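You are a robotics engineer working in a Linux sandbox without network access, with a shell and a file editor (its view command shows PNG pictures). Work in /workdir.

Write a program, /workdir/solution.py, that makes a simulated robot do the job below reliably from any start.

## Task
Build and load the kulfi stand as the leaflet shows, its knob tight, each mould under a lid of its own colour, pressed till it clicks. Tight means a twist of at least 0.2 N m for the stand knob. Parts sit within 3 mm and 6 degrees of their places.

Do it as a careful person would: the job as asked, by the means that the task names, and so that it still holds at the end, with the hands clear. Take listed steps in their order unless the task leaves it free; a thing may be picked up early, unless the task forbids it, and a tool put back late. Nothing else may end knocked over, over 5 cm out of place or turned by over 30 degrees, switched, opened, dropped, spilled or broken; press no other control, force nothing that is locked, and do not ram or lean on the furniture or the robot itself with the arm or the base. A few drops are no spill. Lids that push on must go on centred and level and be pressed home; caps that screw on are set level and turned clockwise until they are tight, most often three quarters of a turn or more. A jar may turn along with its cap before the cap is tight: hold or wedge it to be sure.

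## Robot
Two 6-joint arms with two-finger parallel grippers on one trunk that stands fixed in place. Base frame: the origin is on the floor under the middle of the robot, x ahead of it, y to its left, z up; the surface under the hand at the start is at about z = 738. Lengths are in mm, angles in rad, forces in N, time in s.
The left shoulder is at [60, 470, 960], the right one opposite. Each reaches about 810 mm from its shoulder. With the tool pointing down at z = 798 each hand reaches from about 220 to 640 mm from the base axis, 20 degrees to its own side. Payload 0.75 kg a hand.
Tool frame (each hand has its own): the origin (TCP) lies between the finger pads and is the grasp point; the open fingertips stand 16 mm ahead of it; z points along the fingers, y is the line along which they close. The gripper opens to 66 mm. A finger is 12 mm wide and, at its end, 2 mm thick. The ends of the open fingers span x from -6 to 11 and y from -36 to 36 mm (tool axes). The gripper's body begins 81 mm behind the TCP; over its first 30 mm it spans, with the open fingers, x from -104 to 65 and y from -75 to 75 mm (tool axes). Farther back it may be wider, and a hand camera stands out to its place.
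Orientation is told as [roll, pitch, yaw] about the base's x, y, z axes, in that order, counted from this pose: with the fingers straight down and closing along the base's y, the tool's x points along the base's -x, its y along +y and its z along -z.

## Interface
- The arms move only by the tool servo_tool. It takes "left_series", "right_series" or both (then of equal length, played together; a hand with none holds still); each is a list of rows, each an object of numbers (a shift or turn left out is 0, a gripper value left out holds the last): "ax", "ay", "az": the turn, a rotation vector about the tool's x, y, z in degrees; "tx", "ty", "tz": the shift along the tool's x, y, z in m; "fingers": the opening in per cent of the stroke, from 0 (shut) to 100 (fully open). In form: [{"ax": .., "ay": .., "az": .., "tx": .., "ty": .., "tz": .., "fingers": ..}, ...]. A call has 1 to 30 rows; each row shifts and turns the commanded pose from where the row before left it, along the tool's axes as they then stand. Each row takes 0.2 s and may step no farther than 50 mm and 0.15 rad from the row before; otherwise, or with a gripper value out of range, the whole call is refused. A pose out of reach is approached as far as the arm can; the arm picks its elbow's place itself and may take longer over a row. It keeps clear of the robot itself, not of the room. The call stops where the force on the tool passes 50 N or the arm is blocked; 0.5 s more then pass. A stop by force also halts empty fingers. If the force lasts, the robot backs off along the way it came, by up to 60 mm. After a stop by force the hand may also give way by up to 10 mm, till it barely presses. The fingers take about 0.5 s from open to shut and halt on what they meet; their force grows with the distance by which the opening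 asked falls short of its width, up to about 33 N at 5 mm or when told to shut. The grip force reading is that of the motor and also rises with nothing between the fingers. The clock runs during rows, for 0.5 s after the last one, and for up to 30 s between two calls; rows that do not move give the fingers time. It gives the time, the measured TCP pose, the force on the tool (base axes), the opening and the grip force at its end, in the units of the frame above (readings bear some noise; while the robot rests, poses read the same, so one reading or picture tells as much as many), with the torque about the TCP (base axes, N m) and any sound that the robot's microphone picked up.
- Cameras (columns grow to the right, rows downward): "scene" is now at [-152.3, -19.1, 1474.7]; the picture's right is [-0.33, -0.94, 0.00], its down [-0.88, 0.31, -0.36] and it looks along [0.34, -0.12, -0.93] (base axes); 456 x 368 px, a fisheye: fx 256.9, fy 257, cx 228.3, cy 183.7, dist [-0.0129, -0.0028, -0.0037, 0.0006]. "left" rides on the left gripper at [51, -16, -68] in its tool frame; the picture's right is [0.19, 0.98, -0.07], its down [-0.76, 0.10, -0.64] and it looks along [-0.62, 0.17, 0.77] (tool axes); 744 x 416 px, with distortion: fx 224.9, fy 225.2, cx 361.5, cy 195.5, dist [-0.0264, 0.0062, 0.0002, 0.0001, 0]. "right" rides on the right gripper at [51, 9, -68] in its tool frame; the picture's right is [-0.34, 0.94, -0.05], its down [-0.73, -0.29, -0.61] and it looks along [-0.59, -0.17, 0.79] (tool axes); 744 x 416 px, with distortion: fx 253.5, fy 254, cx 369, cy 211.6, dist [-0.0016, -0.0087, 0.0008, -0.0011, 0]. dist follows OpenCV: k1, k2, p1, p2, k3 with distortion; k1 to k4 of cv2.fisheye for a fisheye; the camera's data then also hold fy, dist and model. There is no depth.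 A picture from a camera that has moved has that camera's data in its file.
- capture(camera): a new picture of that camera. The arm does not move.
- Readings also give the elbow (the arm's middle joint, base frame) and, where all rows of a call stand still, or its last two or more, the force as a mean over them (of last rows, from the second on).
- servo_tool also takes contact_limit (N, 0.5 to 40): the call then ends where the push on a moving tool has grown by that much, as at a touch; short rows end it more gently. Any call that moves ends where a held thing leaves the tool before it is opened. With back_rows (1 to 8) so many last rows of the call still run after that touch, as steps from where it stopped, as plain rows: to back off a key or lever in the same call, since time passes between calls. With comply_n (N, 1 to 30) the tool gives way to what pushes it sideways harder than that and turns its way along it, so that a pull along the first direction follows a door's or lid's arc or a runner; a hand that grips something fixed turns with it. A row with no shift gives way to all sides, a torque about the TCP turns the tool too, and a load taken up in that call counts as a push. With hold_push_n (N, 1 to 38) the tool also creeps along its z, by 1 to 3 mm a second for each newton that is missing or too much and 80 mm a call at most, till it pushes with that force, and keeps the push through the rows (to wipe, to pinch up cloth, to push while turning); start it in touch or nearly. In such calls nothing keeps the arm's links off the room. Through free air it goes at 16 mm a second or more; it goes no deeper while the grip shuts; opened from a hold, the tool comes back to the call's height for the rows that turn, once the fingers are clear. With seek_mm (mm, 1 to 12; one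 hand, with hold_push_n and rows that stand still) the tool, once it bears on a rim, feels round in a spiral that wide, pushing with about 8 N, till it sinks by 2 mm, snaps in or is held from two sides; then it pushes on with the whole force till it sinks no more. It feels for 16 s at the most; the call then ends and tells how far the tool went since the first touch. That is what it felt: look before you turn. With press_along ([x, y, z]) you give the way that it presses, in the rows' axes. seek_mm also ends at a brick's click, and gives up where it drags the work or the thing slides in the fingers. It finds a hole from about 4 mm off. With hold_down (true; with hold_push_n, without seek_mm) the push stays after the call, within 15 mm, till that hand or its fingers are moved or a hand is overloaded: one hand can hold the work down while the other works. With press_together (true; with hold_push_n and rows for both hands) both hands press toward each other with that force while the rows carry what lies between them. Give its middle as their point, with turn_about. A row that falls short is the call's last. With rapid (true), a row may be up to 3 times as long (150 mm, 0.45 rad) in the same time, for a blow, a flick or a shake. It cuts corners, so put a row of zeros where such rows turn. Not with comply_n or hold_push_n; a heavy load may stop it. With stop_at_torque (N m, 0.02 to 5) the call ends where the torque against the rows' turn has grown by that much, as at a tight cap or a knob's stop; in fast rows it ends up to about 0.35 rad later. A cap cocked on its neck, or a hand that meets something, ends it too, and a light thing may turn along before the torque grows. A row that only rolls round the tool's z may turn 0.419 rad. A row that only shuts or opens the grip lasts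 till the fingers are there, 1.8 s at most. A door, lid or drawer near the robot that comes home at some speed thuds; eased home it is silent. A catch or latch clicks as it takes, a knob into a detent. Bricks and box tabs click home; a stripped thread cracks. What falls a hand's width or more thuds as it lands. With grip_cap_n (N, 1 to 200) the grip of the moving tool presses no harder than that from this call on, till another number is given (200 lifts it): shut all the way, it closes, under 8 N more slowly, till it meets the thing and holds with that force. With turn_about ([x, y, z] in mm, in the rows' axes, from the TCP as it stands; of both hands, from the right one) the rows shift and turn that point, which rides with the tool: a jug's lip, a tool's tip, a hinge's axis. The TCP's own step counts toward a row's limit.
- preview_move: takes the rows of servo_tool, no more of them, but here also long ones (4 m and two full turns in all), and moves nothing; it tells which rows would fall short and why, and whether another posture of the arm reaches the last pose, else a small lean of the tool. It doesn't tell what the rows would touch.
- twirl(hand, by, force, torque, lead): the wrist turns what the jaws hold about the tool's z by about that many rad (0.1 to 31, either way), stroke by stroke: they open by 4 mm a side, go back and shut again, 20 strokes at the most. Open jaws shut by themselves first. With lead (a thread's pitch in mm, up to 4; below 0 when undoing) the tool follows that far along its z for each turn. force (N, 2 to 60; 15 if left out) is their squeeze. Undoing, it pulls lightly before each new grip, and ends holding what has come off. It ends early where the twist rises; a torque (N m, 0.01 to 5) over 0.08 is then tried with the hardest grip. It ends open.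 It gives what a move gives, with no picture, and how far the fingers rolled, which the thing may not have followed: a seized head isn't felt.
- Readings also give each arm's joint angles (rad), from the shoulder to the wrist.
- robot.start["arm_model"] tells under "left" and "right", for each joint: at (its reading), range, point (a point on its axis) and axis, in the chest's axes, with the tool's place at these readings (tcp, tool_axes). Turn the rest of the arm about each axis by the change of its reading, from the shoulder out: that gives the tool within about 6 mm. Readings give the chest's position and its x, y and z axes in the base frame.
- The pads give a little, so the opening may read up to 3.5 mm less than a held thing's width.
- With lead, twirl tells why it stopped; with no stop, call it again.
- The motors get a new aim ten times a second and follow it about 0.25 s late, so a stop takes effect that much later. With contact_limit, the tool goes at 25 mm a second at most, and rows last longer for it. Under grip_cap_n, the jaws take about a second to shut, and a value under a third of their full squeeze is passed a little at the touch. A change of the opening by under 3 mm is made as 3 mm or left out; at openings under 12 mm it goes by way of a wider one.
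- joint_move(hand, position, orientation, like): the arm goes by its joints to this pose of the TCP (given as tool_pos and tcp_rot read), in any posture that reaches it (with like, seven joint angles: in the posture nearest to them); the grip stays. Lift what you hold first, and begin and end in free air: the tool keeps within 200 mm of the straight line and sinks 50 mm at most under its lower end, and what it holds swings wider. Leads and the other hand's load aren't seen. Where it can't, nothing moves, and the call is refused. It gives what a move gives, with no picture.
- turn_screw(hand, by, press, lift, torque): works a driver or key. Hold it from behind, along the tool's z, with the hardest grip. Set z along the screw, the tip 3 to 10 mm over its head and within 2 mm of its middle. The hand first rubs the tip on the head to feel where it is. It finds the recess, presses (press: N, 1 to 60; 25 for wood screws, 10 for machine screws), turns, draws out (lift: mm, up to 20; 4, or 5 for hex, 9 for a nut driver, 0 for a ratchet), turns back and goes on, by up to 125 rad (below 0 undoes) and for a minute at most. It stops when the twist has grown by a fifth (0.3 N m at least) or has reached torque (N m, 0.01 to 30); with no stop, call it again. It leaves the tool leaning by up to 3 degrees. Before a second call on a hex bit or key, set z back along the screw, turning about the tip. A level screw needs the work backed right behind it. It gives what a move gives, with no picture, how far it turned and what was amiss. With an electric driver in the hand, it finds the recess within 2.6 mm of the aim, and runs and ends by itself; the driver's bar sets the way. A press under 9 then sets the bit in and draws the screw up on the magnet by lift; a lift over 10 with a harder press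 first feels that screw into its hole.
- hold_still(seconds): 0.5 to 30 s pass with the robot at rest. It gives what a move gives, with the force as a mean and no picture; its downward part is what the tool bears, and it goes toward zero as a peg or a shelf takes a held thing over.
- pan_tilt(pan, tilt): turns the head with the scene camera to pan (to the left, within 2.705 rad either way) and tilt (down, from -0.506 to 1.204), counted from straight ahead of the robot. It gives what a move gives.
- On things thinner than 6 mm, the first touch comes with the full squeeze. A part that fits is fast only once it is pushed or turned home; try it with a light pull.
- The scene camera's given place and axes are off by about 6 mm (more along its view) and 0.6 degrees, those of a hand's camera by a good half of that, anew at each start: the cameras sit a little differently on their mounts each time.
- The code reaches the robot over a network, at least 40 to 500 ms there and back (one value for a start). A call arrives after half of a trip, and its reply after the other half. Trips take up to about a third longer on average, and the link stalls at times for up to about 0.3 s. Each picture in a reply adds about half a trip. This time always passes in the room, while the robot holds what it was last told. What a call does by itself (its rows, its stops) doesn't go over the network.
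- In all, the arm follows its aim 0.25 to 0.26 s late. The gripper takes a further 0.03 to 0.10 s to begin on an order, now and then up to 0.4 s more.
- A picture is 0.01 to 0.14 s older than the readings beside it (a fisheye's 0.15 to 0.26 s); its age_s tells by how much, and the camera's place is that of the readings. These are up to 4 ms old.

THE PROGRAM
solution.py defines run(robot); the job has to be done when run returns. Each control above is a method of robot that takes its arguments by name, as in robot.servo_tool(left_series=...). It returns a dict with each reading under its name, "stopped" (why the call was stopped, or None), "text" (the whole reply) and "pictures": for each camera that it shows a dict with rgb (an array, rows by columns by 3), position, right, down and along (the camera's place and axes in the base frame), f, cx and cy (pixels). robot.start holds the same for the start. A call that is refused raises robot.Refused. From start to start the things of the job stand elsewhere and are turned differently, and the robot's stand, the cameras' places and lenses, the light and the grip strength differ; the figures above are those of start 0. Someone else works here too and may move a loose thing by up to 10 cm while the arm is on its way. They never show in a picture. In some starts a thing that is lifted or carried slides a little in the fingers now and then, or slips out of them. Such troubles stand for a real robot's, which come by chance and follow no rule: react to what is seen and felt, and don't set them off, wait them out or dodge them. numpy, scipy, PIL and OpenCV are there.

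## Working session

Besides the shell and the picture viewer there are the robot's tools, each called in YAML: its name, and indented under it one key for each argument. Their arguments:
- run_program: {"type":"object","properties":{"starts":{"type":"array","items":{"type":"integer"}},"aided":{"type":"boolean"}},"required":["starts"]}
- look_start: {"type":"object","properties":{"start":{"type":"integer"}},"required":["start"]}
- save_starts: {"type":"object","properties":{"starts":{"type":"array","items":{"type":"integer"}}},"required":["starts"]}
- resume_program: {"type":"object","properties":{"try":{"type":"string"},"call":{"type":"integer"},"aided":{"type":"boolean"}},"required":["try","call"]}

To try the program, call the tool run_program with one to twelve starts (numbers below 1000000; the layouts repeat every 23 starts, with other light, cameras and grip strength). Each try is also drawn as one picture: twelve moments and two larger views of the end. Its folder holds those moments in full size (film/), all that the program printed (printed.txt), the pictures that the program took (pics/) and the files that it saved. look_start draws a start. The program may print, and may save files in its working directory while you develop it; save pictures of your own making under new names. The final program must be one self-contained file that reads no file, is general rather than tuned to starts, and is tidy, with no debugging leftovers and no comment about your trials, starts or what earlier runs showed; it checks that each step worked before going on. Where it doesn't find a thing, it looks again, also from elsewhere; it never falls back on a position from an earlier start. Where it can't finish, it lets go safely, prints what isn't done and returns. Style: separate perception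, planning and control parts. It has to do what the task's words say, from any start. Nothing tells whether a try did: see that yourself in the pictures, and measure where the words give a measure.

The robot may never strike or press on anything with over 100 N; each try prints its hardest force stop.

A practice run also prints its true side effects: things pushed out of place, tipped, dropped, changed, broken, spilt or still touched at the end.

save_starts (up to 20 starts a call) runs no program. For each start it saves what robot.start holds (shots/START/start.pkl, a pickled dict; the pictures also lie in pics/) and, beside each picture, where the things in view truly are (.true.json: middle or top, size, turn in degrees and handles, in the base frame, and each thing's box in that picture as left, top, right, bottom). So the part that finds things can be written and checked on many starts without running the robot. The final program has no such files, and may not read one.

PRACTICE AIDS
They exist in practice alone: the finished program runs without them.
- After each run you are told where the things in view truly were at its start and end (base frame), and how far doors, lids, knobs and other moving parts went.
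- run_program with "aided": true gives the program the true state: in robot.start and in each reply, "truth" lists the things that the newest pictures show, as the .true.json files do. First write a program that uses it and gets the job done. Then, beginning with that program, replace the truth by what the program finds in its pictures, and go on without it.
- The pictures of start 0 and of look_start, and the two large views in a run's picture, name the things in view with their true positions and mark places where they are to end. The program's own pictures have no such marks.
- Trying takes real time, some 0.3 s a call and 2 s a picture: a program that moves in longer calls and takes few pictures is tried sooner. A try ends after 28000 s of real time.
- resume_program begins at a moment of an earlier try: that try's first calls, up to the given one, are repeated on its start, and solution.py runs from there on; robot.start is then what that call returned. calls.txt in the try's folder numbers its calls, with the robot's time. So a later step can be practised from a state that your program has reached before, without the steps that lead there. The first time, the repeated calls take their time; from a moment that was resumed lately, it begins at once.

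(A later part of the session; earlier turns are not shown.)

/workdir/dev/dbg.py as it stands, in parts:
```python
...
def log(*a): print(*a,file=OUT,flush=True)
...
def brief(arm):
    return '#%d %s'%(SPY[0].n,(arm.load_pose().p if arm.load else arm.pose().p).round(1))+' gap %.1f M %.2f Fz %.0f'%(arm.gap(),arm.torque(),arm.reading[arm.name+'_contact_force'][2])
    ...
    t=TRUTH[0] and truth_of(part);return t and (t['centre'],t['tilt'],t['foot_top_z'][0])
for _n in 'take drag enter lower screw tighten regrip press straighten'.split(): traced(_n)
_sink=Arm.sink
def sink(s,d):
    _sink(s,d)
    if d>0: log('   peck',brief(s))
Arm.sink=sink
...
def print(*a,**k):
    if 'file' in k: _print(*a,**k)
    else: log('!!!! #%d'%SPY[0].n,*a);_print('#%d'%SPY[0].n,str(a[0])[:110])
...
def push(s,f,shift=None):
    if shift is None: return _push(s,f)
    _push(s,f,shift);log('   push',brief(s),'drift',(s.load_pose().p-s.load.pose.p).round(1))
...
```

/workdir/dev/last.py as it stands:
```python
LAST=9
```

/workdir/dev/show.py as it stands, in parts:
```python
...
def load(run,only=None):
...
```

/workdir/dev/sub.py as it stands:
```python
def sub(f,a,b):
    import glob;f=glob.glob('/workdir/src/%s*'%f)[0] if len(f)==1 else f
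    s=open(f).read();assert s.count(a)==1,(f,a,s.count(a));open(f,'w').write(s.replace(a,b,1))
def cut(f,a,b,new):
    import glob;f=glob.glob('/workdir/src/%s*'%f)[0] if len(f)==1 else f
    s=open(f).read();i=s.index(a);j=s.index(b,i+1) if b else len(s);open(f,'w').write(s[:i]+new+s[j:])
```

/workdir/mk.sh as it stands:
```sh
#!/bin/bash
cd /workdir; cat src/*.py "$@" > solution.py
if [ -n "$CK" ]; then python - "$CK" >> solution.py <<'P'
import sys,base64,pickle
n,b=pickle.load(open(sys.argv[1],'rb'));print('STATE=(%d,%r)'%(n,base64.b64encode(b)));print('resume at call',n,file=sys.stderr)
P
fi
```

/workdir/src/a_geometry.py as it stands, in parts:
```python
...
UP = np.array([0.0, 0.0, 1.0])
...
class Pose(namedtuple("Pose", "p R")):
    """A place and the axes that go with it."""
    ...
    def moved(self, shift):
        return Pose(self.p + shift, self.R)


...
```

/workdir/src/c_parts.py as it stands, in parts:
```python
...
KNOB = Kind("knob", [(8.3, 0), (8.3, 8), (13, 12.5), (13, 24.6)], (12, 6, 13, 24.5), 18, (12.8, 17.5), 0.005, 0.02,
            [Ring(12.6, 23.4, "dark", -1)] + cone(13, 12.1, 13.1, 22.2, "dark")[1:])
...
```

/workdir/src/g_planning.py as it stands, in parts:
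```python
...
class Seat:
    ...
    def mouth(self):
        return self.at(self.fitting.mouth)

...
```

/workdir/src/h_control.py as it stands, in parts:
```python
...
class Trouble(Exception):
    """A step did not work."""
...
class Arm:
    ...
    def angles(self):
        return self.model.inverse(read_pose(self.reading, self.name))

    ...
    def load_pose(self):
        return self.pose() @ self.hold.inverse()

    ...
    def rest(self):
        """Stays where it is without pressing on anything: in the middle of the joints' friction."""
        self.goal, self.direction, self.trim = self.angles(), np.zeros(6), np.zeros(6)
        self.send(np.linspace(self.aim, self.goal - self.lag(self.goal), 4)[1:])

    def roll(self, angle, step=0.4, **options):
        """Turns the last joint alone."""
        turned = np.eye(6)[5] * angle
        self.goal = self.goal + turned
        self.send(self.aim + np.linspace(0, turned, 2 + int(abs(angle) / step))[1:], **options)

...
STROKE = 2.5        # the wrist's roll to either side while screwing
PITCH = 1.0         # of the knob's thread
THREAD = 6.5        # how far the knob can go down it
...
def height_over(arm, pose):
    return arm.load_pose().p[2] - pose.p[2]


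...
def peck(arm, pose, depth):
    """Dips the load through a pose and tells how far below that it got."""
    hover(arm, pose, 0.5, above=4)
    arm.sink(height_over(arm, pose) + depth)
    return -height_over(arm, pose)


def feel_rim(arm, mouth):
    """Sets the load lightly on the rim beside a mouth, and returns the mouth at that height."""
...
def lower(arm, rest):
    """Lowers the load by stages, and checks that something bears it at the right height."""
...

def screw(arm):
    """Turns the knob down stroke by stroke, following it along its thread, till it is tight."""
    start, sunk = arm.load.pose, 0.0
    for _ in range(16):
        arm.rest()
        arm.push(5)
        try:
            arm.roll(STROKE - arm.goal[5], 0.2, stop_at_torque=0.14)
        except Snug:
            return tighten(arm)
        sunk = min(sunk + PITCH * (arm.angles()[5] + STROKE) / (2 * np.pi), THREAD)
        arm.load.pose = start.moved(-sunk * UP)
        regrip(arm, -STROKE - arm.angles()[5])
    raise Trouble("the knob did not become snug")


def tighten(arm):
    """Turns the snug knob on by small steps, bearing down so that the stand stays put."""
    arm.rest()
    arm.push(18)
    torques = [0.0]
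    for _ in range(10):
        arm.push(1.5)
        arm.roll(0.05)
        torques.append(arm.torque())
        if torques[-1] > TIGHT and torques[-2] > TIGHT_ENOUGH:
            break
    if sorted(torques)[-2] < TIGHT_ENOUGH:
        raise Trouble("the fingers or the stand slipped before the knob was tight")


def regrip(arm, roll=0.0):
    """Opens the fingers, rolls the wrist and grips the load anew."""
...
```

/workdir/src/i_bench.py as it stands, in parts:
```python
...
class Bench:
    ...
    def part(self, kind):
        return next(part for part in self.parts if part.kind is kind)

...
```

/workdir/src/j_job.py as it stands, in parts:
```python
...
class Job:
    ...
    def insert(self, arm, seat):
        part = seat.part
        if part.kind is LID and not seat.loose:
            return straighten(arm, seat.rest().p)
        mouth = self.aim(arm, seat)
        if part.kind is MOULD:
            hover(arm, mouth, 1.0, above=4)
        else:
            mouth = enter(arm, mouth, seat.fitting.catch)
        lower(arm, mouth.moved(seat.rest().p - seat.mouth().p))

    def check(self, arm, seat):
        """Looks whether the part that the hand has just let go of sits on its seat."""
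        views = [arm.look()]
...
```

```bash
cd /workdir && awk '/===== 3/,0' runs/045_start175/out.txt | grep -v "settle" | awk '!/fit recognise/ || ($0 ~ /sup (0\.[5-9]|1\.)/)' | cut -c1-170 | head -60
```

```text
===== 3 knob t=403
  fit recognise knob [183, 186] sup 0.89 seen 1.00 p [ 423.6 -218.6  742.5] d [-0.4  0.6  0.9] ax [-0.  0.]
  fit recognise knob [183, 186] sup 0.62 seen 0.35 p [376.8 -64.4 745.7] d [ 0.3 -2.7  4.1] ax [-0.  0.]
  fit recognise knob [189] sup 1.00 seen 1.00 p [ 423.8 -219.1  742.5] d [ 0.2 -0.5  0. ] ax [-0.  0.]
  fit recognise knob [183, 186, 189] sup 0.93 seen 1.00 p [ 423.7 -218.8  742.4] d [-0.   0.3 -0. ] ax [0.  0.1]
  take r 5 calls #194 [ 423.7 -218.8  742.4] gap 27.4 M 0.01 Fz 3 lean 0 T ([423.0, -219.0, 755.0], 0, 742.0)
DROP lift #195 [ 423.3 -219.   798.1] gap 27.4 M 0.04 Fz -8
!!!! #197 Fitting the knob: dropped on purpose.
  fit recognise stand [206, 209] sup 0.82 seen 0.90 p [322.9  23.8 737.7] d [-1.9  1.3  2.9] ax [0.6 0.2]
  fit recognise stand [206, 209] sup 0.82 seen 0.90 p [322.9  23.8 737.7] d [-1.9 -0.7  2.9] ax [0.6 0.2]
  fit recognise stand [206, 209] sup 0.82 seen 0.90 p [322.9  23.8 737.7] d [0.1 1.3 2.9] ax [0.6 0.2]
  fit recognise knob [214, 217] sup 0.87 seen 1.00 p [ 422.9 -218.3  742.4] d [-1.3 -5.7 10. ] ax [-0. -0.]
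  fit recognise knob [214, 217] sup 0.62 seen 0.21 p [ 376.  -109.1  730.9] d [-3.2  2.  -1.4] ax [0. 0.]
  fit recognise knob [220] sup 1.00 seen 1.00 p [ 423.6 -218.2  742.4] d [0.7 0.1 0. ] ax [-0.1  0. ]
  fit recognise knob [214, 217, 220] sup 0.89 seen 1.00 p [ 423.2 -218.3  742.5] d [ 0.3 -0.1  0.2] ax [-0.1  0. ]
  take r 5 calls #225 [ 423.2 -218.3  742.5] gap 27.4 M -0.03 Fz 4 lean 0 T ([423.0, -219.0, 755.0], 0, 742.0)
  fit find_hold knob [229] sup 0.96 seen 0.63 p [322.3  23.3 845.8] d [ 0.2 -0.4  0.1] ax [ 0.2 -0.1]
  fit recognise stand [229] sup 0.77 seen 0.58 p [323.3  24.2 737.7] d [0.4 0.4 0. ] ax [-0.1  0.1]
   peck #233 [323.6  19.8 822.2] gap 27.4 M 0.02 Fz 4
   peck #236 [322.3  23.6 817.7] gap 27.4 M -0.01 Fz 5
  enter r 7 calls #236 [322.3  23.6 817.7] gap 27.4 M -0.01 Fz 5 to [323.3  24.2 824.1]
  lower r 1 calls #237 [322.4  25.3 817.9] gap 27.4 M 0.00 Fz 2 to [322.3  23.6 817.1]
  regrip r 6 calls #246 [322.1  25.4 816.3] gap 0.0 M 0.01 Fz 2
  screw r 9 calls #246 [322.1  25.4 816.3] gap 0.0 M 0.01 Fz 2
!!!! #250 Fitting the knob: the knob is gone.
  fit recognise stand [256, 259] sup 0.83 seen 0.80 p [323.   23.5 737.6] d [-0.3 -0.7 -0.2] ax [0.5 0.1]
  fit recognise stand [256, 259] sup 0.83 seen 0.80 p [323.   23.5 737.6] d [-0.3 -0.7 -0.2] ax [0.5 0.1]
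  fit recognise knob [274, 277] sup 0.73 seen 0.43 p [394.7 104.8 723.3] d [  9.7  -5.2 -13. ] ax [-0.  0.]
  fit recognise knob [280, 283] sup 0.50 seen 0.35 p [387.7 220.  738. ] d [-4.5  0.1  1.7] ax [6.4 0.2]
  fit recognise knob [302, 305] sup 0.59 seen 1.00 p [741.6 105.5 724.2] d [ 14.1   3.  -12.2] ax [-0.  0.]
  fit recognise knob [302, 305] sup 0.84 seen 1.00 p [733.1 104.8 732.6] d [ 5.6  2.3 -3.7] ax [29.9  2. ]
  fit recognise knob [302, 305] sup 0.58 seen 0.89 p [727.3  61.5 728.2] d [ 4.8 -3.5 -8.1] ax [20.4  1.9]
  fit recognise knob [308, 311] sup 0.57 seen 1.00 p [714.5 216.4 730.1] d [ 1.4 -0.9 -2.5] ax [29.8  5.3]
  fit recognise knob [308, 311] sup 0.62 seen 0.91 p [712.6 209.3 732.4] d [-0.5 -3.  -3.9] ax [30.6  3.6]
  fit recognise knob [308, 311] sup 0.59 seen 0.36 p [732.8 148.  733.9] d [ 4.7 -1.8 -2.4] ax [ 0.7 -0.6]
!!!! #311 Fitting the knob: the knob cannot be reached.
  fit recognise stand [315, 318] sup 0.81 seen 0.90 p [323.   23.7 737.8] d [-0.1  0.2  0.3] ax [0.6 0.2]
  fit recognise knob [321, 324] sup 0.50 seen 0.76 p [694.9 319.7 739.2] d [-7.7 -2.   6.8] ax [30.2  6.4]
  fit recognise knob [327, 330] sup 0.52 seen 0.80 p [700.6 326.2 732. ] d [ 0.5  2.  -4.3] ax [30.7 -2. ]
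  fit recognise knob [327, 330] sup 0.51 seen 1.00 p [723.4 207.1 720.4] d [ 10.8  -4.7 -15.9] ax [30.5  3.9]
  fit recognise knob [327, 330] sup 0.61 seen 0.82 p [701.4 319.8 731.9] d [-3.8 -2.  -4.4] ax [25.8 10.6]
  fit recognise knob [333, 336] sup 0.65 seen 0.23 p [630.6 408.5 738.4] d [-0.7  1.3  2.1] ax [ 1.6 -1.1]
  fit recognise knob [333, 336] sup 0.50 seen 1.00 p [711.1 426.6 752.3] d [-2.8 -0.6  3.1] ax [54.8 -8.8]
  fit recognise knob [339, 342] sup 0.70 seen 1.00 p [715.9 217.2 729.2] d [ 5.9 -0.3 -7.1] ax [27.1  6.9]
  fit recognise knob [339, 342] sup 0.70 seen 1.00 p [710.9 250.2 730.3] d [ 5.9  0.2 -6. ] ax [27.8  3.5]
  fit recognise knob [339, 342] sup 0.58 seen 0.59 p [698.4 378.5 729. ] d [ 8.4  1.  -7.3] ax [27.8  3.1]
  fit recognise knob [345, 348] sup 0.53 seen 1.00 p [717.9 207.9 726.9] d [-0.5 -1.8 -2.3] ax [27.8  3.8]
  fit recognise knob [345, 348] sup 0.50 seen 1.00 p [713.6 248.6 727.1] d [ 0.2  1.4 -2.1] ax [28.   2.2]
  fit recognise knob [345, 348] sup 0.51 seen 1.00 p [730.9  98.6 741.7] d [ 5.  -3.6 -7.6] ax [54.8 14.9]
  fit recognise knob [351, 354] sup 0.59 seen 1.00 p [735.2  33.7 726.3] d [ 10.2  -8.8 -10.1] ax [27.8  4.2]
  fit recognise knob [351, 354] sup 0.67 seen 1.00 p [723.2 127.  728.2] d [ 5.7  2.  -8.1] ax [28.   1.5]
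  fit recognise knob [351, 354] sup 0.57 seen 1.00 p [737.5 -12.7 728.4] d [ 10.  -10.2  -8. ] ax [27.6  5. ]
  fit recognise knob [357, 360] sup 0.54 seen 1.00 p [720.3 204.5 726.6] d [ 2.2 -2.5 -1.6] ax [28.1  2. ]
  fit recognise knob [357, 360] sup 0.50 seen 1.00 p [715.8 237.8 727.5] d [ 0.1 -1.8 -0.7] ax [28.2  1.1]
  fit recognise knob [357, 360] sup 0.60 seen 0.59 p [723.9 130.6 727.6] d [-1.3 -2.5 -0.6] ax [27.   7.3]
  fit recognise knob [363] sup 0.61 seen 0.74 p [571.5 518.1 736.3] d [ 1.5 -1.9 -0. ] ax [27.9 -0.8]
  fit recognise knob [363] sup 0.60 seen 0.66 p [680.8 373.9 736.3] d [-4.2 -1.1  0. ] ax [27.8  4. ]
  fit recognise knob [363] sup 0.57 seen 0.62 p [520.  491.7 736.3] d [-2.5 -3.3 -0. ] ax [27.3 -5.9]
  fit recognise knob [366] sup 0.82 seen 1.00 p [655.2 584.  736.3] d [-1.3 -1.5  0. ] ax [27.8  3.4]
  fit recognise knob [366] sup 0.80 seen 0.39 p [598.1 509.1 736.3] d [-3.4  6.  -0. ] ax [27.4 -5.3]
```

```bash
cd /workdir && sed -n 230,250p runs/045_start175/calls.txt | cut -c1-260; cd dev; python show.py 045_start175 250 2 229fr 256fr 259fr 220fr; grep -h "knob is gone\|knob has left" ../runs/0[34]*/out.txt -c | paste -sd' '; grep "knob is gone\|knob has left" ../runs/0[34]*/out.txt | cut -c1-120
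```

```text
230 518.3 s servo_tool
231 521.2 s servo_tool
232 524.1 s servo_tool
233 526.3 s servo_tool
234 529.1 s servo_tool
235 531.8 s servo_tool
236 534.3 s servo_tool
237 536.2 s servo_tool
238 537.6 s servo_tool
239 538.9 s servo_tool
240 544.6 s servo_tool
241 546.0 s servo_tool
242 547.5 s servo_tool
243 550.9 s servo_tool
244 552.2 s servo_tool
245 553.9 s servo_tool
246 555.5 s servo_tool
247 556.8 s servo_tool
248 558.3 s servo_tool
249 561.2 s servo_tool
250 562.7 s servo_tool
1 1 0 0 0 0 0 0 0 0 0 0 0 0 0 0 0 0 0 0 0 0 0 0 0 0 0 0 0 0 0 0 0 0 0 0 0 0 0 0 0 0 0 0 0 0 0 0 0 0 0 0 0 1
../runs/030_start100/out.txt:!!!! #245 Fitting the knob: the knob is gone.
../runs/030_start101/out.txt:!!!! #252 Fitting the knob: the knob is gone.
../runs/045_start175/out.txt:!!!! #250 Fitting the knob: the knob is gone.
```

View /workdir/v/a.png

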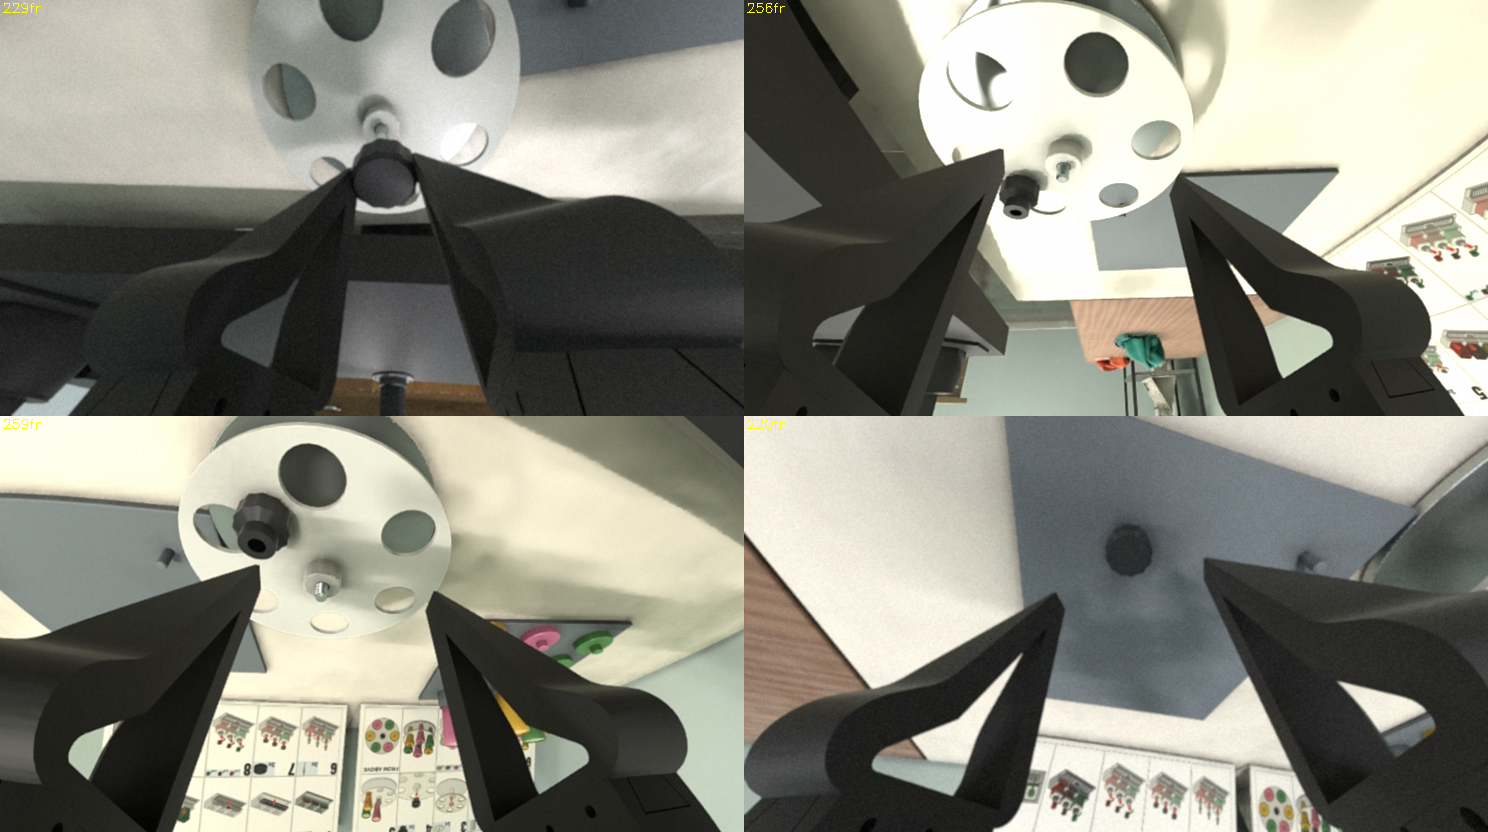

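```bash
cd /workdir && cat > dev/peek.py <<'E'
def run(robot):
    r=robot.capture(camera="right")
    print([(t['name'],t['centre'],t['tilt'],t['foot_top_z']) for t in r['truth'] if t['name'].endswith(('knob','base'))], robot.start['right_tool_pos'],robot.start['right_tcp_rot'],robot.start['right_finger_gap'])
E
cp dev/peek.py solution.py
```

```text
(no output)
```

resume_program:
  try: "045_start175"
  call: 240
  aided: true

```text
start 175: the program ran to its end; ended at 545 s after 1 calls; force stops 0; side effects: kulfi knob is still touched; picture: runs/046_start175/film.png
truly, at the start (base frame, mm): kulfi stand base middle [490.0, 130.0, 777.0], turned -104.0 degrees; spacer tube middle [445.0, -87.0, 765.0], turned -160.0 degrees; mould holder disc middle [554.0, -119.0, 751.0], turned 161.0 degrees; mango kulfi mould middle [545.0, 382.0, 791.0], turned 24.0 degrees; pistachio kulfi mould middle [596.0, 474.0, 791.0], turned 82.0 degrees; rose kulfi mould middle [633.0, 325.0, 791.0], turned 149.0 degrees; mango kulfi mould middle [526.0, 457.0, 791.0], turned 1.0 degrees; pistachio kulfi mould middle [564.0, 308.0, 791.0], turned -42.0 degrees; rose kulfi mould middle [615.0, 400.0, 791.0], turned 99.0 degrees; stand knob middle [429.0, -171.0, 755.0], turned -100.0 degrees; yellow mould lid middle [494.0, 297.0, 753.0], turned 23.0 degrees; green mould lid middle [398.0, 434.0, 753.0], turned 96.0 degrees; pink mould lid middle [483.0, 370.0, 753.0], turned 121.0 degrees; yellow mould lid middle [423.0, 260.0, 753.0], turned -6.0 degrees; green mould lid middle [468.0, 437.0, 753.0], turned 68.0 degrees; pink mould lid middle [410.0, 340.0, 753.0], turned 5.0 degrees
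truly, at the end (base frame, mm): kulfi stand base middle [322.0, 25.0, 777.0], turned -96.0 degrees; spacer tube middle [321.0, 25.0, 767.0], turned -144.0 degrees; mould holder disc middle [322.0, 26.0, 799.0], turned -165.0 degrees; mango kulfi mould middle [545.0, 382.0, 791.0], turned 24.0 degrees; pistachio kulfi mould middle [596.0, 474.0, 791.0], turned 82.0 degrees; rose kulfi mould middle [633.0, 325.0, 791.0], turned 149.0 degrees; mango kulfi mould middle [526.0, 457.0, 791.0], turned 1.0 degrees; pistachio kulfi mould middle [564.0, 308.0, 791.0], turned -42.0 degrees; rose kulfi mould middle [615.0, 400.0, 791.0], turned 99.0 degrees; stand knob middle [320.0, 25.0, 834.0], turned 153.0 degrees; yellow mould lid middle [494.0, 297.0, 753.0], turned 23.0 degrees; green mould lid middle [398.0, 434.0, 753.0], turned 96.0 degrees; pink mould lid middle [483.0, 370.0, 753.0], turned 121.0 degrees; yellow mould lid middle [423.0, 260.0, 753.0], turned -6.0 degrees; green mould lid middle [468.0, 437.0, 753.0], turned 68.0 degrees; pink mould lid middle [410.0, 340.0, 753.0], turned 5.0 degrees
[('kulfi stand base', [322.0, 25.0, 777.0], 0, [733.0, 820.0]), ('stand knob', [320.0, 25.0, 834.0], 1, [820.0, 848.0])] [320.3, 23.5, 849.5] [0.012, 0.007, -1.403] 27.4
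```

```bash
cd /workdir; for f in runs/0{3[0-9],4[0-5]}*/out.txt; do awk -v f=$(echo $f|cut -d/ -f2) '/===== 3/{on=1} /===== 4/{on=0} on&&/ regrip /{n++} on&&/ peck /{p++} on&&/ lower /{gsub(/[\[\]]/," ");z0=$8} on&&/ tighten /{gsub(/[\[\]]/," ");printf "%s p%d n%d dz%.1f M%s; ", substr(f,2,2) ":" substr(f,10), p, n, z0-$8, $12}' $f; done
```

```text
30:100 p2 n6 dz7.7 M0.47; 30:101 p2 n7 dz4.6 M0.37; 30:102 p2 n6 dz4.5 M0.46; 30:103 p2 n7 dz5.6 M0.33; 30:105 p2 n7 dz4.7 M0.45; 30:18 p3 n8 dz6.6 M0.43; 32:106 p19 n8 dz8.1 M0.51; 32:108 p2 n8 dz8.7 M0.46; 32:109 p3 n7 dz5.9 M0.46; 32:111 p32 n7 dz11.8 M0.43; 32:112 p6 n7 dz7.8 M0.55; 33:107 p2 n9 dz11.2 M0.49; 34:113 p2 n6 dz4.4 M0.47; 34:114 p4 n8 dz8.4 M0.43; 34:115 p2 n8 dz7.3 M0.43; 34:116 p7 n6 dz10.5 M0.24; 34:116 p7 n7 dz6.8 M0.21; 34:116 p7 n8 dz2.7 M0.17; 34:116 p7 n9 dz5.8 M0.44; 34:117 p12 n7 dz6.5 M0.47; 35:116 p4 n6 dz7.9 M0.44; 36:119 p3 n7 dz7.5 M0.40; 36:120 p2 n9 dz10.5 M0.41; 36:121 p2 n7 dz5.1 M0.42; 36:140 p5 n7 dz7.4 M0.39; 40:141 p4 n7 dz7.1 M0.46; 40:150 p2 n8 dz10.3 M0.57; 40:156 p5 n7 dz7.2 M0.42; 40:157 p2 n7 dz7.8 M0.46; 40:163 p2 n7 dz8.4 M0.39; 41:142 p5 n7 dz7.0 M0.41; 41:143 p2 n9 dz9.3 M0.46; 41:144 p2 n7 dz8.0 M0.41; 41:161 p5 n8 dz6.3 M0.41; 41:162 p2 n6 dz6.8 M0.38; 41:168 p3 n6 dz7.6 M0.48; 45:169 p2 n6 dz6.4 M0.46; 45:170 p2 n6 dz5.4 M0.39; 45:171 p2 n6 dz4.4 M0.40; 45:172 p3 n14 dz5.0 M0.41; 45:174 p15 n7 dz9.8 M0.40; 
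```

```bash
cd /workdir/dev && python - <<'E'
from sub import *
cut('h','def screw(arm)','def tighten','''def stroke(arm):
    """Turns the knob clockwise as far as the wrist goes, and tells whether it has become snug."""
    arm.rest()
    arm.push(5)
    with suppress(Snug):
        arm.roll(STROKE - arm.goal[5], 0.2, stop_at_torque=0.14)
        return False
    return True


def start_thread(arm):
    """Gives the knob its first stroke, and tries with a light pull whether the thread has caught."""
    stroke(arm)
    arm.rest()
    seated = arm.load_pose()
    arm.sink(-10)
    if height_over(arm, seated) > 6:
        raise Trouble("the thread did not catch")
    arm.sink(10)


def screw(arm):
    """Turns the knob down stroke by stroke, following it along its thread, till it is tight."""
    start, sunk = arm.load.pose, 0.0
    for _ in range(16):
        sunk = min(sunk + PITCH * (arm.angles()[5] + STROKE) / (2 * np.pi), THREAD)
        arm.load.pose = start.moved(-sunk * UP)
        regrip(arm, -STROKE - arm.angles()[5])
        if stroke(arm):
            return tighten(arm)
    raise Trouble("the knob did not become snug")


''')
sub('j','''        lower(arm, mouth.moved(seat.rest().p - seat.mouth().p))
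''','''        lower(arm, mouth.moved(seat.rest().p - seat.mouth().p))
        if part.kind is KNOB:
            start_thread(arm)
''')
sub('/workdir/dev/dbg.py','regrip press straighten','regrip press straighten start_thread stroke')
sub('/workdir/dev/dbg.py',"if d>0: log('   peck',brief(s))","if d>0 or d==-10: log('   peck' if d>0 else '   pull',brief(s))")
E
cd ..; echo "LAST=3" > dev/last.py; ./mk.sh dev/dbg.py dev/last.py
```

```text
(no output)
```

run_program:
  starts: [176,177,178]

```text
start 176: the program ran to its end; ended at 638 s after 292 calls; force stops 0; side effects: none; picture: runs/047_start176/film.png
truly, at the start (base frame, mm): kulfi stand base middle [485.0, 25.0, 777.0], turned -88.0 degrees; spacer tube middle [518.0, -145.0, 766.0], turned -25.0 degrees; mould holder disc middle [640.0, -249.0, 753.0], turned 11.0 degrees; pistachio kulfi mould middle [660.0, 392.0, 790.0], turned 35.0 degrees; mango kulfi mould middle [606.0, 312.0, 790.0], turned 166.0 degrees; rose kulfi mould middle [682.0, 253.0, 790.0], turned 137.0 degrees; pistachio kulfi mould middle [617.0, 243.0, 790.0], turned 43.0 degrees; mango kulfi mould middle [595.0, 382.0, 790.0], turned 135.0 degrees; rose kulfi mould middle [671.0, 323.0, 790.0], turned -8.0 degrees; stand knob middle [490.0, -189.0, 757.0], turned -1.0 degrees; green mould lid middle [438.0, 395.0, 752.0], turned 88.0 degrees; yellow mould lid middle [553.0, 240.0, 755.0], turned -108.0 degrees; pink mould lid middle [543.0, 309.0, 755.0], turned -159.0 degrees; green mould lid middle [530.0, 365.0, 755.0], turned -168.0 degrees; yellow mould lid middle [496.0, 230.0, 755.0], turned -167.0 degrees; pink mould lid middle [476.0, 289.0, 755.0], turned -21.0 degrees
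truly, at the end (base frame, mm): kulfi stand base middle [321.0, 11.0, 777.0], turned -79.0 degrees; mould holder disc middle [321.0, 11.0, 797.0], turned 85.0 degrees; pistachio kulfi mould middle [660.0, 392.0, 790.0], turned 35.0 degrees; mango kulfi mould middle [606.0, 312.0, 790.0], turned 166.0 degrees; rose kulfi mould middle [682.0, 253.0, 790.0], turned 137.0 degrees; pistachio kulfi mould middle [617.0, 243.0, 790.0], turned 43.0 degrees; mango kulfi mould middle [595.0, 382.0, 790.0], turned 135.0 degrees; rose kulfi mould middle [671.0, 323.0, 790.0], turned -8.0 degrees; stand knob middle [321.0, 11.0, 818.0], turned 161.0 degrees; green mould lid middle [438.0, 395.0, 752.0], turned 88.0 degrees; yellow mould lid middle [553.0, 240.0, 755.0], turned -108.0 degrees; pink mould lid middle [543.0, 309.0, 755.0], turned -159.0 degrees; green mould lid middle [530.0, 365.0, 755.0], turned -168.0 degrees; yellow mould lid middle [496.0, 230.0, 755.0], turned -167.0 degrees; pink mould lid middle [476.0, 289.0, 755.0], turned -21.0 degrees; mould board middle [583.0, 308.0, 755.0], turned -81.0 degrees
#288 STOP enough

start 177: the program ran to its end; ended at 623 s after 296 calls; force stops 0; side effects: none; picture: runs/047_start177/film.png
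truly, at the start (base frame, mm): kulfi stand base middle [442.0, 77.0, 786.0], turned 7.0 degrees; spacer tube middle [427.0, -92.0, 773.0], turned -128.0 degrees; mould holder disc middle [601.0, -317.0, 759.0], turned 135.0 degrees; pistachio kulfi mould middle [651.0, 406.0, 801.0], turned -35.0 degrees; mango kulfi mould middle [577.0, 325.0, 801.0], turned -119.0 degrees; rose kulfi mould middle [654.0, 245.0, 801.0], turned 157.0 degrees; pistachio kulfi mould middle [578.0, 245.0, 801.0], turned 80.0 degrees; mango kulfi mould middle [576.0, 405.0, 801.0], turned -160.0 degrees; rose kulfi mould middle [652.0, 326.0, 801.0], turned -41.0 degrees; stand knob middle [404.0, -177.0, 763.0], turned -168.0 degrees; green mould lid middle [431.0, 422.0, 761.0], turned -119.0 degrees; yellow mould lid middle [508.0, 253.0, 761.0], turned -71.0 degrees; pink mould lid middle [515.0, 328.0, 761.0], turned 79.0 degrees; green mould lid middle [509.0, 405.0, 761.0], turned 74.0 degrees; yellow mould lid middle [405.0, 247.0, 761.0], turned 179.0 degrees; pink mould lid middle [425.0, 311.0, 761.0], turned 37.0 degrees
truly, at the end (base frame, mm): kulfi stand base middle [315.0, 18.0, 786.0], turned 15.0 degrees; mould holder disc middle [315.0, 18.0, 809.0], turned 173.0 degrees; pistachio kulfi mould middle [651.0, 406.0, 801.0], turned -35.0 degrees; mango kulfi mould middle [577.0, 325.0, 801.0], turned -119.0 degrees; rose kulfi mould middle [654.0, 245.0, 801.0], turned 157.0 degrees; pistachio kulfi mould middle [578.0, 245.0, 801.0], turned 80.0 degrees; mango kulfi mould middle [576.0, 405.0, 801.0], turned -160.0 degrees; rose kulfi mould middle [652.0, 326.0, 801.0], turned -41.0 degrees; stand knob middle [315.0, 18.0, 833.0], turned -138.0 degrees; green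 mould lid middle [431.0, 422.0, 761.0], turned -119.0 degrees; yellow mould lid middle [508.0, 253.0, 761.0], turned -71.0 degrees; pink mould lid middle [515.0, 328.0, 761.0], turned 79.0 degrees; green mould lid middle [509.0, 405.0, 761.0], turned 74.0 degrees; yellow mould lid middle [405.0, 247.0, 761.0], turned 179.0 degrees; pink mould lid middle [425.0, 311.0, 761.0], turned 37.0 degrees; mould board middle [551.0, 325.0, 761.0], turned -89.0 degrees
#291 STOP enough

start 178: the program ran to its end; ended at 640 s after 292 calls; force stops 0; side effects: none; picture: runs/047_start178/film.png
truly, at the start (base frame, mm): kulfi stand base middle [463.0, 102.0, 793.0], turned 170.0 degrees; spacer tube middle [509.0, -174.0, 781.0], turned -64.0 degrees; mould holder disc middle [650.0, -279.0, 767.0], turned 72.0 degrees; pistachio kulfi mould middle [685.0, 470.0, 808.0], turned 0.0 degrees; mango kulfi mould middle [617.0, 386.0, 808.0], turned -48.0 degrees; rose kulfi mould middle [696.0, 313.0, 808.0], turned 116.0 degrees; pistachio kulfi mould middle [622.0, 308.0, 808.0], turned 95.0 degrees; mango kulfi mould middle [612.0, 465.0, 808.0], turned -63.0 degrees; rose kulfi mould middle [690.0, 391.0, 808.0], turned 58.0 degrees; stand knob middle [472.0, -284.0, 771.0], turned -94.0 degrees; green mould lid middle [475.0, 455.0, 769.0], turned -131.0 degrees; yellow mould lid middle [549.0, 312.0, 769.0], turned 68.0 degrees; pink mould lid middle [549.0, 385.0, 769.0], turned -106.0 degrees; green mould lid middle [538.0, 470.0, 769.0], turned 71.0 degrees; yellow mould lid middle [475.0, 299.0, 769.0], turned 61.0 degrees; pink mould lid middle [470.0, 365.0, 769.0], turned 90.0 degrees
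truly, at the end (base frame, mm): kulfi stand base middle [314.0, 24.0, 793.0], turned 171.0 degrees; mould holder disc middle [314.0, 24.0, 816.0], turned 115.0 degrees; pistachio kulfi mould middle [685.0, 470.0, 808.0], turned 0.0 degrees; mango kulfi mould middle [617.0, 386.0, 808.0], turned -48.0 degrees; rose kulfi mould middle [696.0, 313.0, 808.0], turned 116.0 degrees; pistachio kulfi mould middle [622.0, 308.0, 808.0], turned 95.0 degrees; mango kulfi mould middle [612.0, 465.0, 808.0], turned -63.0 degrees; rose kulfi mould middle [690.0, 391.0, 808.0], turned 58.0 degrees; stand knob middle [314.0, 24.0, 839.0], turned 163.0 degrees; green mould lid middle [475.0, 455.0, 769.0], turned -131.0 degrees; yellow mould lid middle [549.0, 312.0, 769.0], turned 68.0 degrees; pink mould lid middle [549.0, 385.0, 769.0], turned -106.0 degrees; green mould lid middle [538.0, 470.0, 769.0], turned 71.0 degrees; yellow mould lid middle [475.0, 299.0, 769.0], turned 61.0 degrees; pink mould lid middle [470.0, 365.0, 769.0], turned 90.0 degrees; mould board middle [591.0, 384.0, 769.0], turned -86.0 degrees
#288 STOP enough
```

```bash
cd /workdir; for s in 176 177 178; do awk '/===== 3/,0' runs/047_start$s/out.txt | grep -v "settle\|fit" | cut -c1-110 | awk '/lower/{on=1} on&&n++<7 || /tighten/'; echo; done
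```

```text
  lower r 1 calls #200 [315.9  19.1 813.5] gap 24.8 M 0.00 Fz 14 to [315.8  19.1 811.2]
  stroke r 3 calls #203 [316.2  18.6 812.8] gap 24.8 M 0.06 Fz 2
   pull #205 [315.6  17.5 813. ] gap 24.8 M 0.04 Fz -12
   peck #206 [315.7  17.2 812.5] gap 24.8 M -0.02 Fz 4
  start_thread r 6 calls #206 [315.7  17.2 812.5] gap 24.8 M -0.02 Fz 4
  regrip r 6 calls #212 [314.9  16.7 809.9] gap 24.8 M 0.01 Fz 0
  stroke r 3 calls #215 [313.9  14.5 808.8] gap 24.8 M 0.01 Fz 1
  tighten r 6 calls #284 [322.   9. 798.] gap 24.8 M 0.42 Fz 4

  lower r 1 calls #195 [322.7  23.5 824.7] gap 28.5 M 0.05 Fz 16 to [322.5  23.3 822.8]
  stroke r 3 calls #198 [322.2  22.5 823.8] gap 28.5 M 0.07 Fz 0
   pull #200 [322.1  22.6 823.6] gap 28.5 M 0.02 Fz -7
   peck #201 [322.3  22.6 823.8] gap 28.5 M -0.02 Fz 7
  start_thread r 6 calls #201 [322.3  22.6 823.8] gap 28.5 M -0.02 Fz 7
  regrip r 6 calls #207 [323.1  23.1 821.6] gap 28.5 M 0.07 Fz -0
  stroke r 3 calls #210 [322.2  22.5 820.6] gap 28.5 M 0.05 Fz -0
  tighten r 14 calls #287 [318.   22.5 815. ] gap 28.5 M 0.44 Fz 11

  lower r 1 calls #209 [323.2  22.6 835.8] gap 27.8 M -0.00 Fz 16 to [323.   22.2 832.3]
  stroke r 3 calls #212 [322.5  23.7 834.5] gap 27.8 M 0.06 Fz 6
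   pull #214 [322.3  23.6 834.6] gap 27.8 M -0.04 Fz -12
   peck #215 [322.5  23.7 834.5] gap 27.8 M 0.00 Fz 3
  start_thread r 6 calls #215 [322.5  23.7 834.5] gap 27.8 M 0.00 Fz 3
  regrip r 6 calls #221 [324.7  23.3 830.5] gap 27.8 M -0.00 Fz 4
  stroke r 3 calls #224 [322.2  25.2 829.5] gap 27.8 M 0.01 Fz -2
  tighten r 6 calls #284 [318.9  19.4 825.7] gap 28.0 M 0.45 Fz 2
```

```bash
cd /workdir && cat > dev/false.py <<'E'
_enter=enter;FALSE=[1]
def enter(arm,mouth,catch):
    if not FALSE: return _enter(arm,mouth,catch)
    FALSE.pop();mouth=feel_rim(arm,mouth);arm.sink(-12);mouth=mouth.moved(np.array([2.,1,0]));peck(arm,mouth,4);return mouth.moved(4.5*UP)
E
CK=runs/047_start178/ck_3.pkl ./mk.sh dev/dbg.py dev/last.py dev/false.py
```

```text
resume at call 168
```

resume_program:
  try: "047_start178"
  call: 168

```text
start 178: the program ran to its end; ended at 601 s after 110 calls; force stops 0; side effects: none; picture: runs/048_start178/film.png
truly, at the start (base frame, mm): kulfi stand base middle [463.0, 102.0, 793.0], turned 170.0 degrees; spacer tube middle [509.0, -174.0, 781.0], turned -64.0 degrees; mould holder disc middle [650.0, -279.0, 767.0], turned 72.0 degrees; pistachio kulfi mould middle [685.0, 470.0, 808.0], turned 0.0 degrees; mango kulfi mould middle [617.0, 386.0, 808.0], turned -48.0 degrees; rose kulfi mould middle [696.0, 313.0, 808.0], turned 116.0 degrees; pistachio kulfi mould middle [622.0, 308.0, 808.0], turned 95.0 degrees; mango kulfi mould middle [612.0, 465.0, 808.0], turned -63.0 degrees; rose kulfi mould middle [690.0, 391.0, 808.0], turned 58.0 degrees; stand knob middle [472.0, -284.0, 771.0], turned -94.0 degrees; green mould lid middle [475.0, 455.0, 769.0], turned -131.0 degrees; yellow mould lid middle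 [549.0, 312.0, 769.0], turned 68.0 degrees; pink mould lid middle [549.0, 385.0, 769.0], turned -106.0 degrees; green mould lid middle [538.0, 470.0, 769.0], turned 71.0 degrees; yellow mould lid middle [475.0, 299.0, 769.0], turned 61.0 degrees; pink mould lid middle [470.0, 365.0, 769.0], turned 90.0 degrees
truly, at the end (base frame, mm): kulfi stand base middle [318.0, 22.0, 793.0], turned 171.0 degrees; spacer tube middle [317.0, 22.0, 783.0], turned -32.0 degrees; mould holder disc middle [318.0, 22.0, 816.0], turned 115.0 degrees; pistachio kulfi mould middle [685.0, 470.0, 808.0], turned 0.0 degrees; mango kulfi mould middle [617.0, 386.0, 808.0], turned -48.0 degrees; rose kulfi mould middle [696.0, 313.0, 808.0], turned 116.0 degrees; pistachio kulfi mould middle [622.0, 308.0, 808.0], turned 95.0 degrees; mango kulfi mould middle [612.0, 465.0, 808.0], turned -63.0 degrees; rose kulfi mould middle [690.0, 391.0, 808.0], turned 58.0 degrees; stand knob middle [318.0, 22.0, 839.0], turned 161.0 degrees; green mould lid middle [475.0, 455.0, 769.0], turned -131.0 degrees; yellow mould lid middle [549.0, 312.0, 769.0], turned 68.0 degrees; pink mould lid middle [549.0, 385.0, 769.0], turned -106.0 degrees; green mould lid middle [538.0, 470.0, 769.0], turned 71.0 degrees; yellow mould lid middle [475.0, 299.0, 769.0], turned 61.0 degrees; pink mould lid middle [470.0, 365.0, 769.0], turned 90.0 degrees
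#274 STOP enough
```

```bash
cd /workdir && grep -v "settle\|fit" runs/048*/out.txt | cut -c1-120 | head -32
```

```text
CK 3 168 t=219
===== 3 knob t=0
  take r 4 calls #181 [ 474.7 -284.2  754.4] gap 27.8 M -0.01 Fz 5 lean 0 T None
   peck #190 [323.   18.3 837.5] gap 27.8 M -0.04 Fz 9
   peck #194 [323.2  22.2 833.6] gap 27.8 M 0.03 Fz 3
  lower r 1 calls #195 [323.1  22.3 833.5] gap 27.8 M -0.01 Fz 2 to [324.2  23.1 836.8]
  stroke r 3 calls #198 [321.5  23.4 832.6] gap 27.8 M 0.04 Fz -2
   pull #200 [321.5  23.3 832.5] gap 27.8 M -0.03 Fz -7
   peck #201 [321.5  23.4 832.5] gap 27.8 M -0.04 Fz 3
  start_thread r 6 calls #201 [321.5  23.4 832.5] gap 27.8 M -0.04 Fz 3
  regrip r 6 calls #207 [324.6  22.8 833.8] gap 27.8 M -0.00 Fz 0
  stroke r 3 calls #210 [320.9  25.4 832.8] gap 27.8 M 0.04 Fz -0
  regrip r 6 calls #216 [325.1  23.3 835.7] gap 28.0 M 0.01 Fz 0
  stroke r 3 calls #219 [320.9  26.3 834.9] gap 28.0 M 0.02 Fz -0
  regrip r 6 calls #225 [325.4  23.4 835.8] gap 27.8 M 0.00 Fz -0
  stroke r 3 calls #228 [320.9  26.6 835. ] gap 27.8 M 0.03 Fz 0
  regrip r 6 calls #234 [326.6  24.1 833.9] gap 27.7 M -0.04 Fz 0
  stroke r 3 calls #237 [320.6  29.1 832.7] gap 27.8 M 0.04 Fz 6
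  regrip r 6 calls #243 [325.8  25.  832.9] gap 27.8 M -0.01 Fz 1
  stroke r 3 calls #246 [320.7  28.7 831.8] gap 27.8 M 0.01 Fz 0
  regrip r 6 calls #252 [325.6  25.2 831.3] gap 27.8 M 0.02 Fz -0
  stroke r 3 calls #255 [320.6  28.5 830.2] gap 27.8 M 0.08 Fz -0
  regrip r 6 calls #261 [325.3  25.3 831.3] gap 27.8 M -0.06 Fz 1
   #264 servo_tool: stopped in row 10 (right hand): the torque grew by the amount asked; the commanded pose is now the m
  stroke r 3 calls #264 [322.1  19.4 830.8] gap 28.2 M -0.41 Fz 2
  tighten r 6 calls #270 [322.9  18.3 830.8] gap 27.8 M 0.47 Fz 9
  screw r 69 calls #270 [322.9  18.3 830.8] gap 27.8 M 0.47 Fz 9
  done None None
!!!! #274 STOP enough
END t=601 real 497
```

```bash
cd /workdir && cat > dev/false.py <<'E'
_enter=enter;FALSE=[1]
def enter(arm,mouth,catch):
    if not FALSE: return _enter(arm,mouth,catch)
    FALSE.pop();mouth=feel_rim(arm,mouth);return Pose(arm.load_pose().p+4.5*UP,mouth.R)
E
CK=runs/047_start178/ck_3.pkl ./mk.sh dev/dbg.py dev/last.py dev/false.py
```

```text
resume at call 168
```

resume_program:
  try: "047_start178"
  call: 168

```text
start 178: the program ran to its end; ended at 954 s after 270 calls; force stops 0; side effects: none; picture: runs/049_start178/film.png
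truly, at the start (base frame, mm): kulfi stand base middle [463.0, 102.0, 793.0], turned 170.0 degrees; spacer tube middle [509.0, -174.0, 781.0], turned -64.0 degrees; mould holder disc middle [650.0, -279.0, 767.0], turned 72.0 degrees; pistachio kulfi mould middle [685.0, 470.0, 808.0], turned 0.0 degrees; mango kulfi mould middle [617.0, 386.0, 808.0], turned -48.0 degrees; rose kulfi mould middle [696.0, 313.0, 808.0], turned 116.0 degrees; pistachio kulfi mould middle [622.0, 308.0, 808.0], turned 95.0 degrees; mango kulfi mould middle [612.0, 465.0, 808.0], turned -63.0 degrees; rose kulfi mould middle [690.0, 391.0, 808.0], turned 58.0 degrees; stand knob middle [472.0, -284.0, 771.0], turned -94.0 degrees; green mould lid middle [475.0, 455.0, 769.0], turned -131.0 degrees; yellow mould lid middle [549.0, 312.0, 769.0], turned 68.0 degrees; pink mould lid middle [549.0, 385.0, 769.0], turned -106.0 degrees; green mould lid middle [538.0, 470.0, 769.0], turned 71.0 degrees; yellow mould lid middle [475.0, 299.0, 769.0], turned 61.0 degrees; pink mould lid middle [470.0, 365.0, 769.0], turned 90.0 degrees
truly, at the end (base frame, mm): kulfi stand base middle [308.0, 18.0, 793.0], turned 177.0 degrees; mould holder disc middle [309.0, 18.0, 816.0], turned 121.0 degrees; pistachio kulfi mould middle [685.0, 470.0, 808.0], turned 0.0 degrees; mango kulfi mould middle [617.0, 386.0, 808.0], turned -48.0 degrees; rose kulfi mould middle [696.0, 313.0, 808.0], turned 116.0 degrees; pistachio kulfi mould middle [622.0, 308.0, 808.0], turned 95.0 degrees; mango kulfi mould middle [612.0, 465.0, 808.0], turned -63.0 degrees; rose kulfi mould middle [690.0, 391.0, 808.0], turned 58.0 degrees; stand knob middle [308.0, 18.0, 839.0], turned -117.0 degrees; green mould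 lid middle [475.0, 455.0, 769.0], turned -131.0 degrees; yellow mould lid middle [549.0, 312.0, 769.0], turned 68.0 degrees; pink mould lid middle [549.0, 385.0, 769.0], turned -106.0 degrees; green mould lid middle [538.0, 470.0, 769.0], turned 71.0 degrees; yellow mould lid middle [475.0, 299.0, 769.0], turned 61.0 degrees; pink mould lid middle [470.0, 365.0, 769.0], turned 90.0 degrees; mould board middle [591.0, 384.0, 769.0], turned -86.0 degrees
#195 Fitting the knob: the thread did not catch.
#234 Fitting the knob: the fingers missed the knob.
#373 Fitting the knob: the fingers or the stand slipped before the knob was tight.
#434 STOP enough
```

```bash
cd /workdir && grep -v "settle\|fit\|regrip\|stroke" runs/049*/out.txt | cut -c1-120 | head -32
```

```text
CK 3 168 t=0
===== 3 knob t=0
  take r 6 calls #183 [ 474.6 -284.4  754.6] gap 27.8 M 0.04 Fz 6 lean 0 T None
   peck #189 [323.2  18.2 835.3] gap 27.8 M 0.04 Fz 7
  lower r 1 calls #190 [323.9  19.6 835.3] gap 27.8 M 0.05 Fz 14 to [323.2  18.2 834.6]
   pull #195 [325.7  19.7 845.5] gap 27.8 M -0.01 Fz -5
  start_thread r 5 calls #195 [325.7  19.7 845.5] gap 27.8 M -0.01 Fz -5
!!!! #195 Fitting the knob: the thread did not catch.
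  take r 11 calls #234 [ 291.4 -198.6  829.7] gap 65.8 M -0.05 Fz -0 lean 1 T None
!!!! #234 Fitting the knob: the fingers missed the knob.
  take r 7 calls #260 [ 382.6 -195.3  747.4] gap 27.8 M -0.03 Fz 4 lean 0 T None
   peck #269 [322.4  19.1 838.6] gap 27.8 M 0.02 Fz 10
   peck #272 [321.5  22.5 838.4] gap 27.8 M 0.01 Fz 8
   peck #275 [320.2  22.9 838.5] gap 27.8 M 0.03 Fz 8
   peck #280 [321.4  21.6 838.2] gap 27.8 M 0.06 Fz 10
   peck #283 [321.4  23.2 838.4] gap 27.8 M 0.00 Fz 7
   peck #289 [320.6  21.6 838.5] gap 27.8 M 0.00 Fz 9
   peck #295 [323.3  21.8 836.4] gap 27.8 M 0.03 Fz 4
  enter r 31 calls #295 [323.3  21.8 836.4] gap 27.8 M 0.03 Fz 4 to [322.   22.1 835.4]
  lower r 1 calls #296 [323.9  22.6 834.3] gap 27.8 M 0.08 Fz 15 to [323.3  21.8 833.2]
   pull #301 [320.8  23.2 833.3] gap 27.8 M -0.03 Fz -10
   peck #302 [321.   23.2 833.2] gap 27.8 M 0.03 Fz 9
  start_thread r 6 calls #302 [321.   23.2 833.2] gap 27.8 M 0.03 Fz 9
   #347 servo_tool: stopped in row 6 (right hand): the torque grew by the amount asked; the commanded pose is now the me
  tighten r 22 calls #369 [315.6   8.  825.3] gap 26.2 M 0.08 Fz 18
  screw r 67 calls #369 [315.6   8.  825.3] gap 26.2 M 0.08 Fz 18
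!!!! #373 Fitting the knob: the fingers or the stand slipped before the knob was tight.
  take l 5 calls #395 [311.2  17.8 826.5] gap 27.8 M 0.01 Fz 2 lean 0 T None
   #422 servo_tool: stopped in row 5 (left hand): the torque grew by the amount asked; the commanded pose is now the mea
  tighten l 8 calls #430 [308.9  17.  823.5] gap 27.8 M 0.47 Fz 11
  screw l 35 calls #430 [308.9  17.  823.5] gap 27.8 M 0.47 Fz 11
  done None None
```

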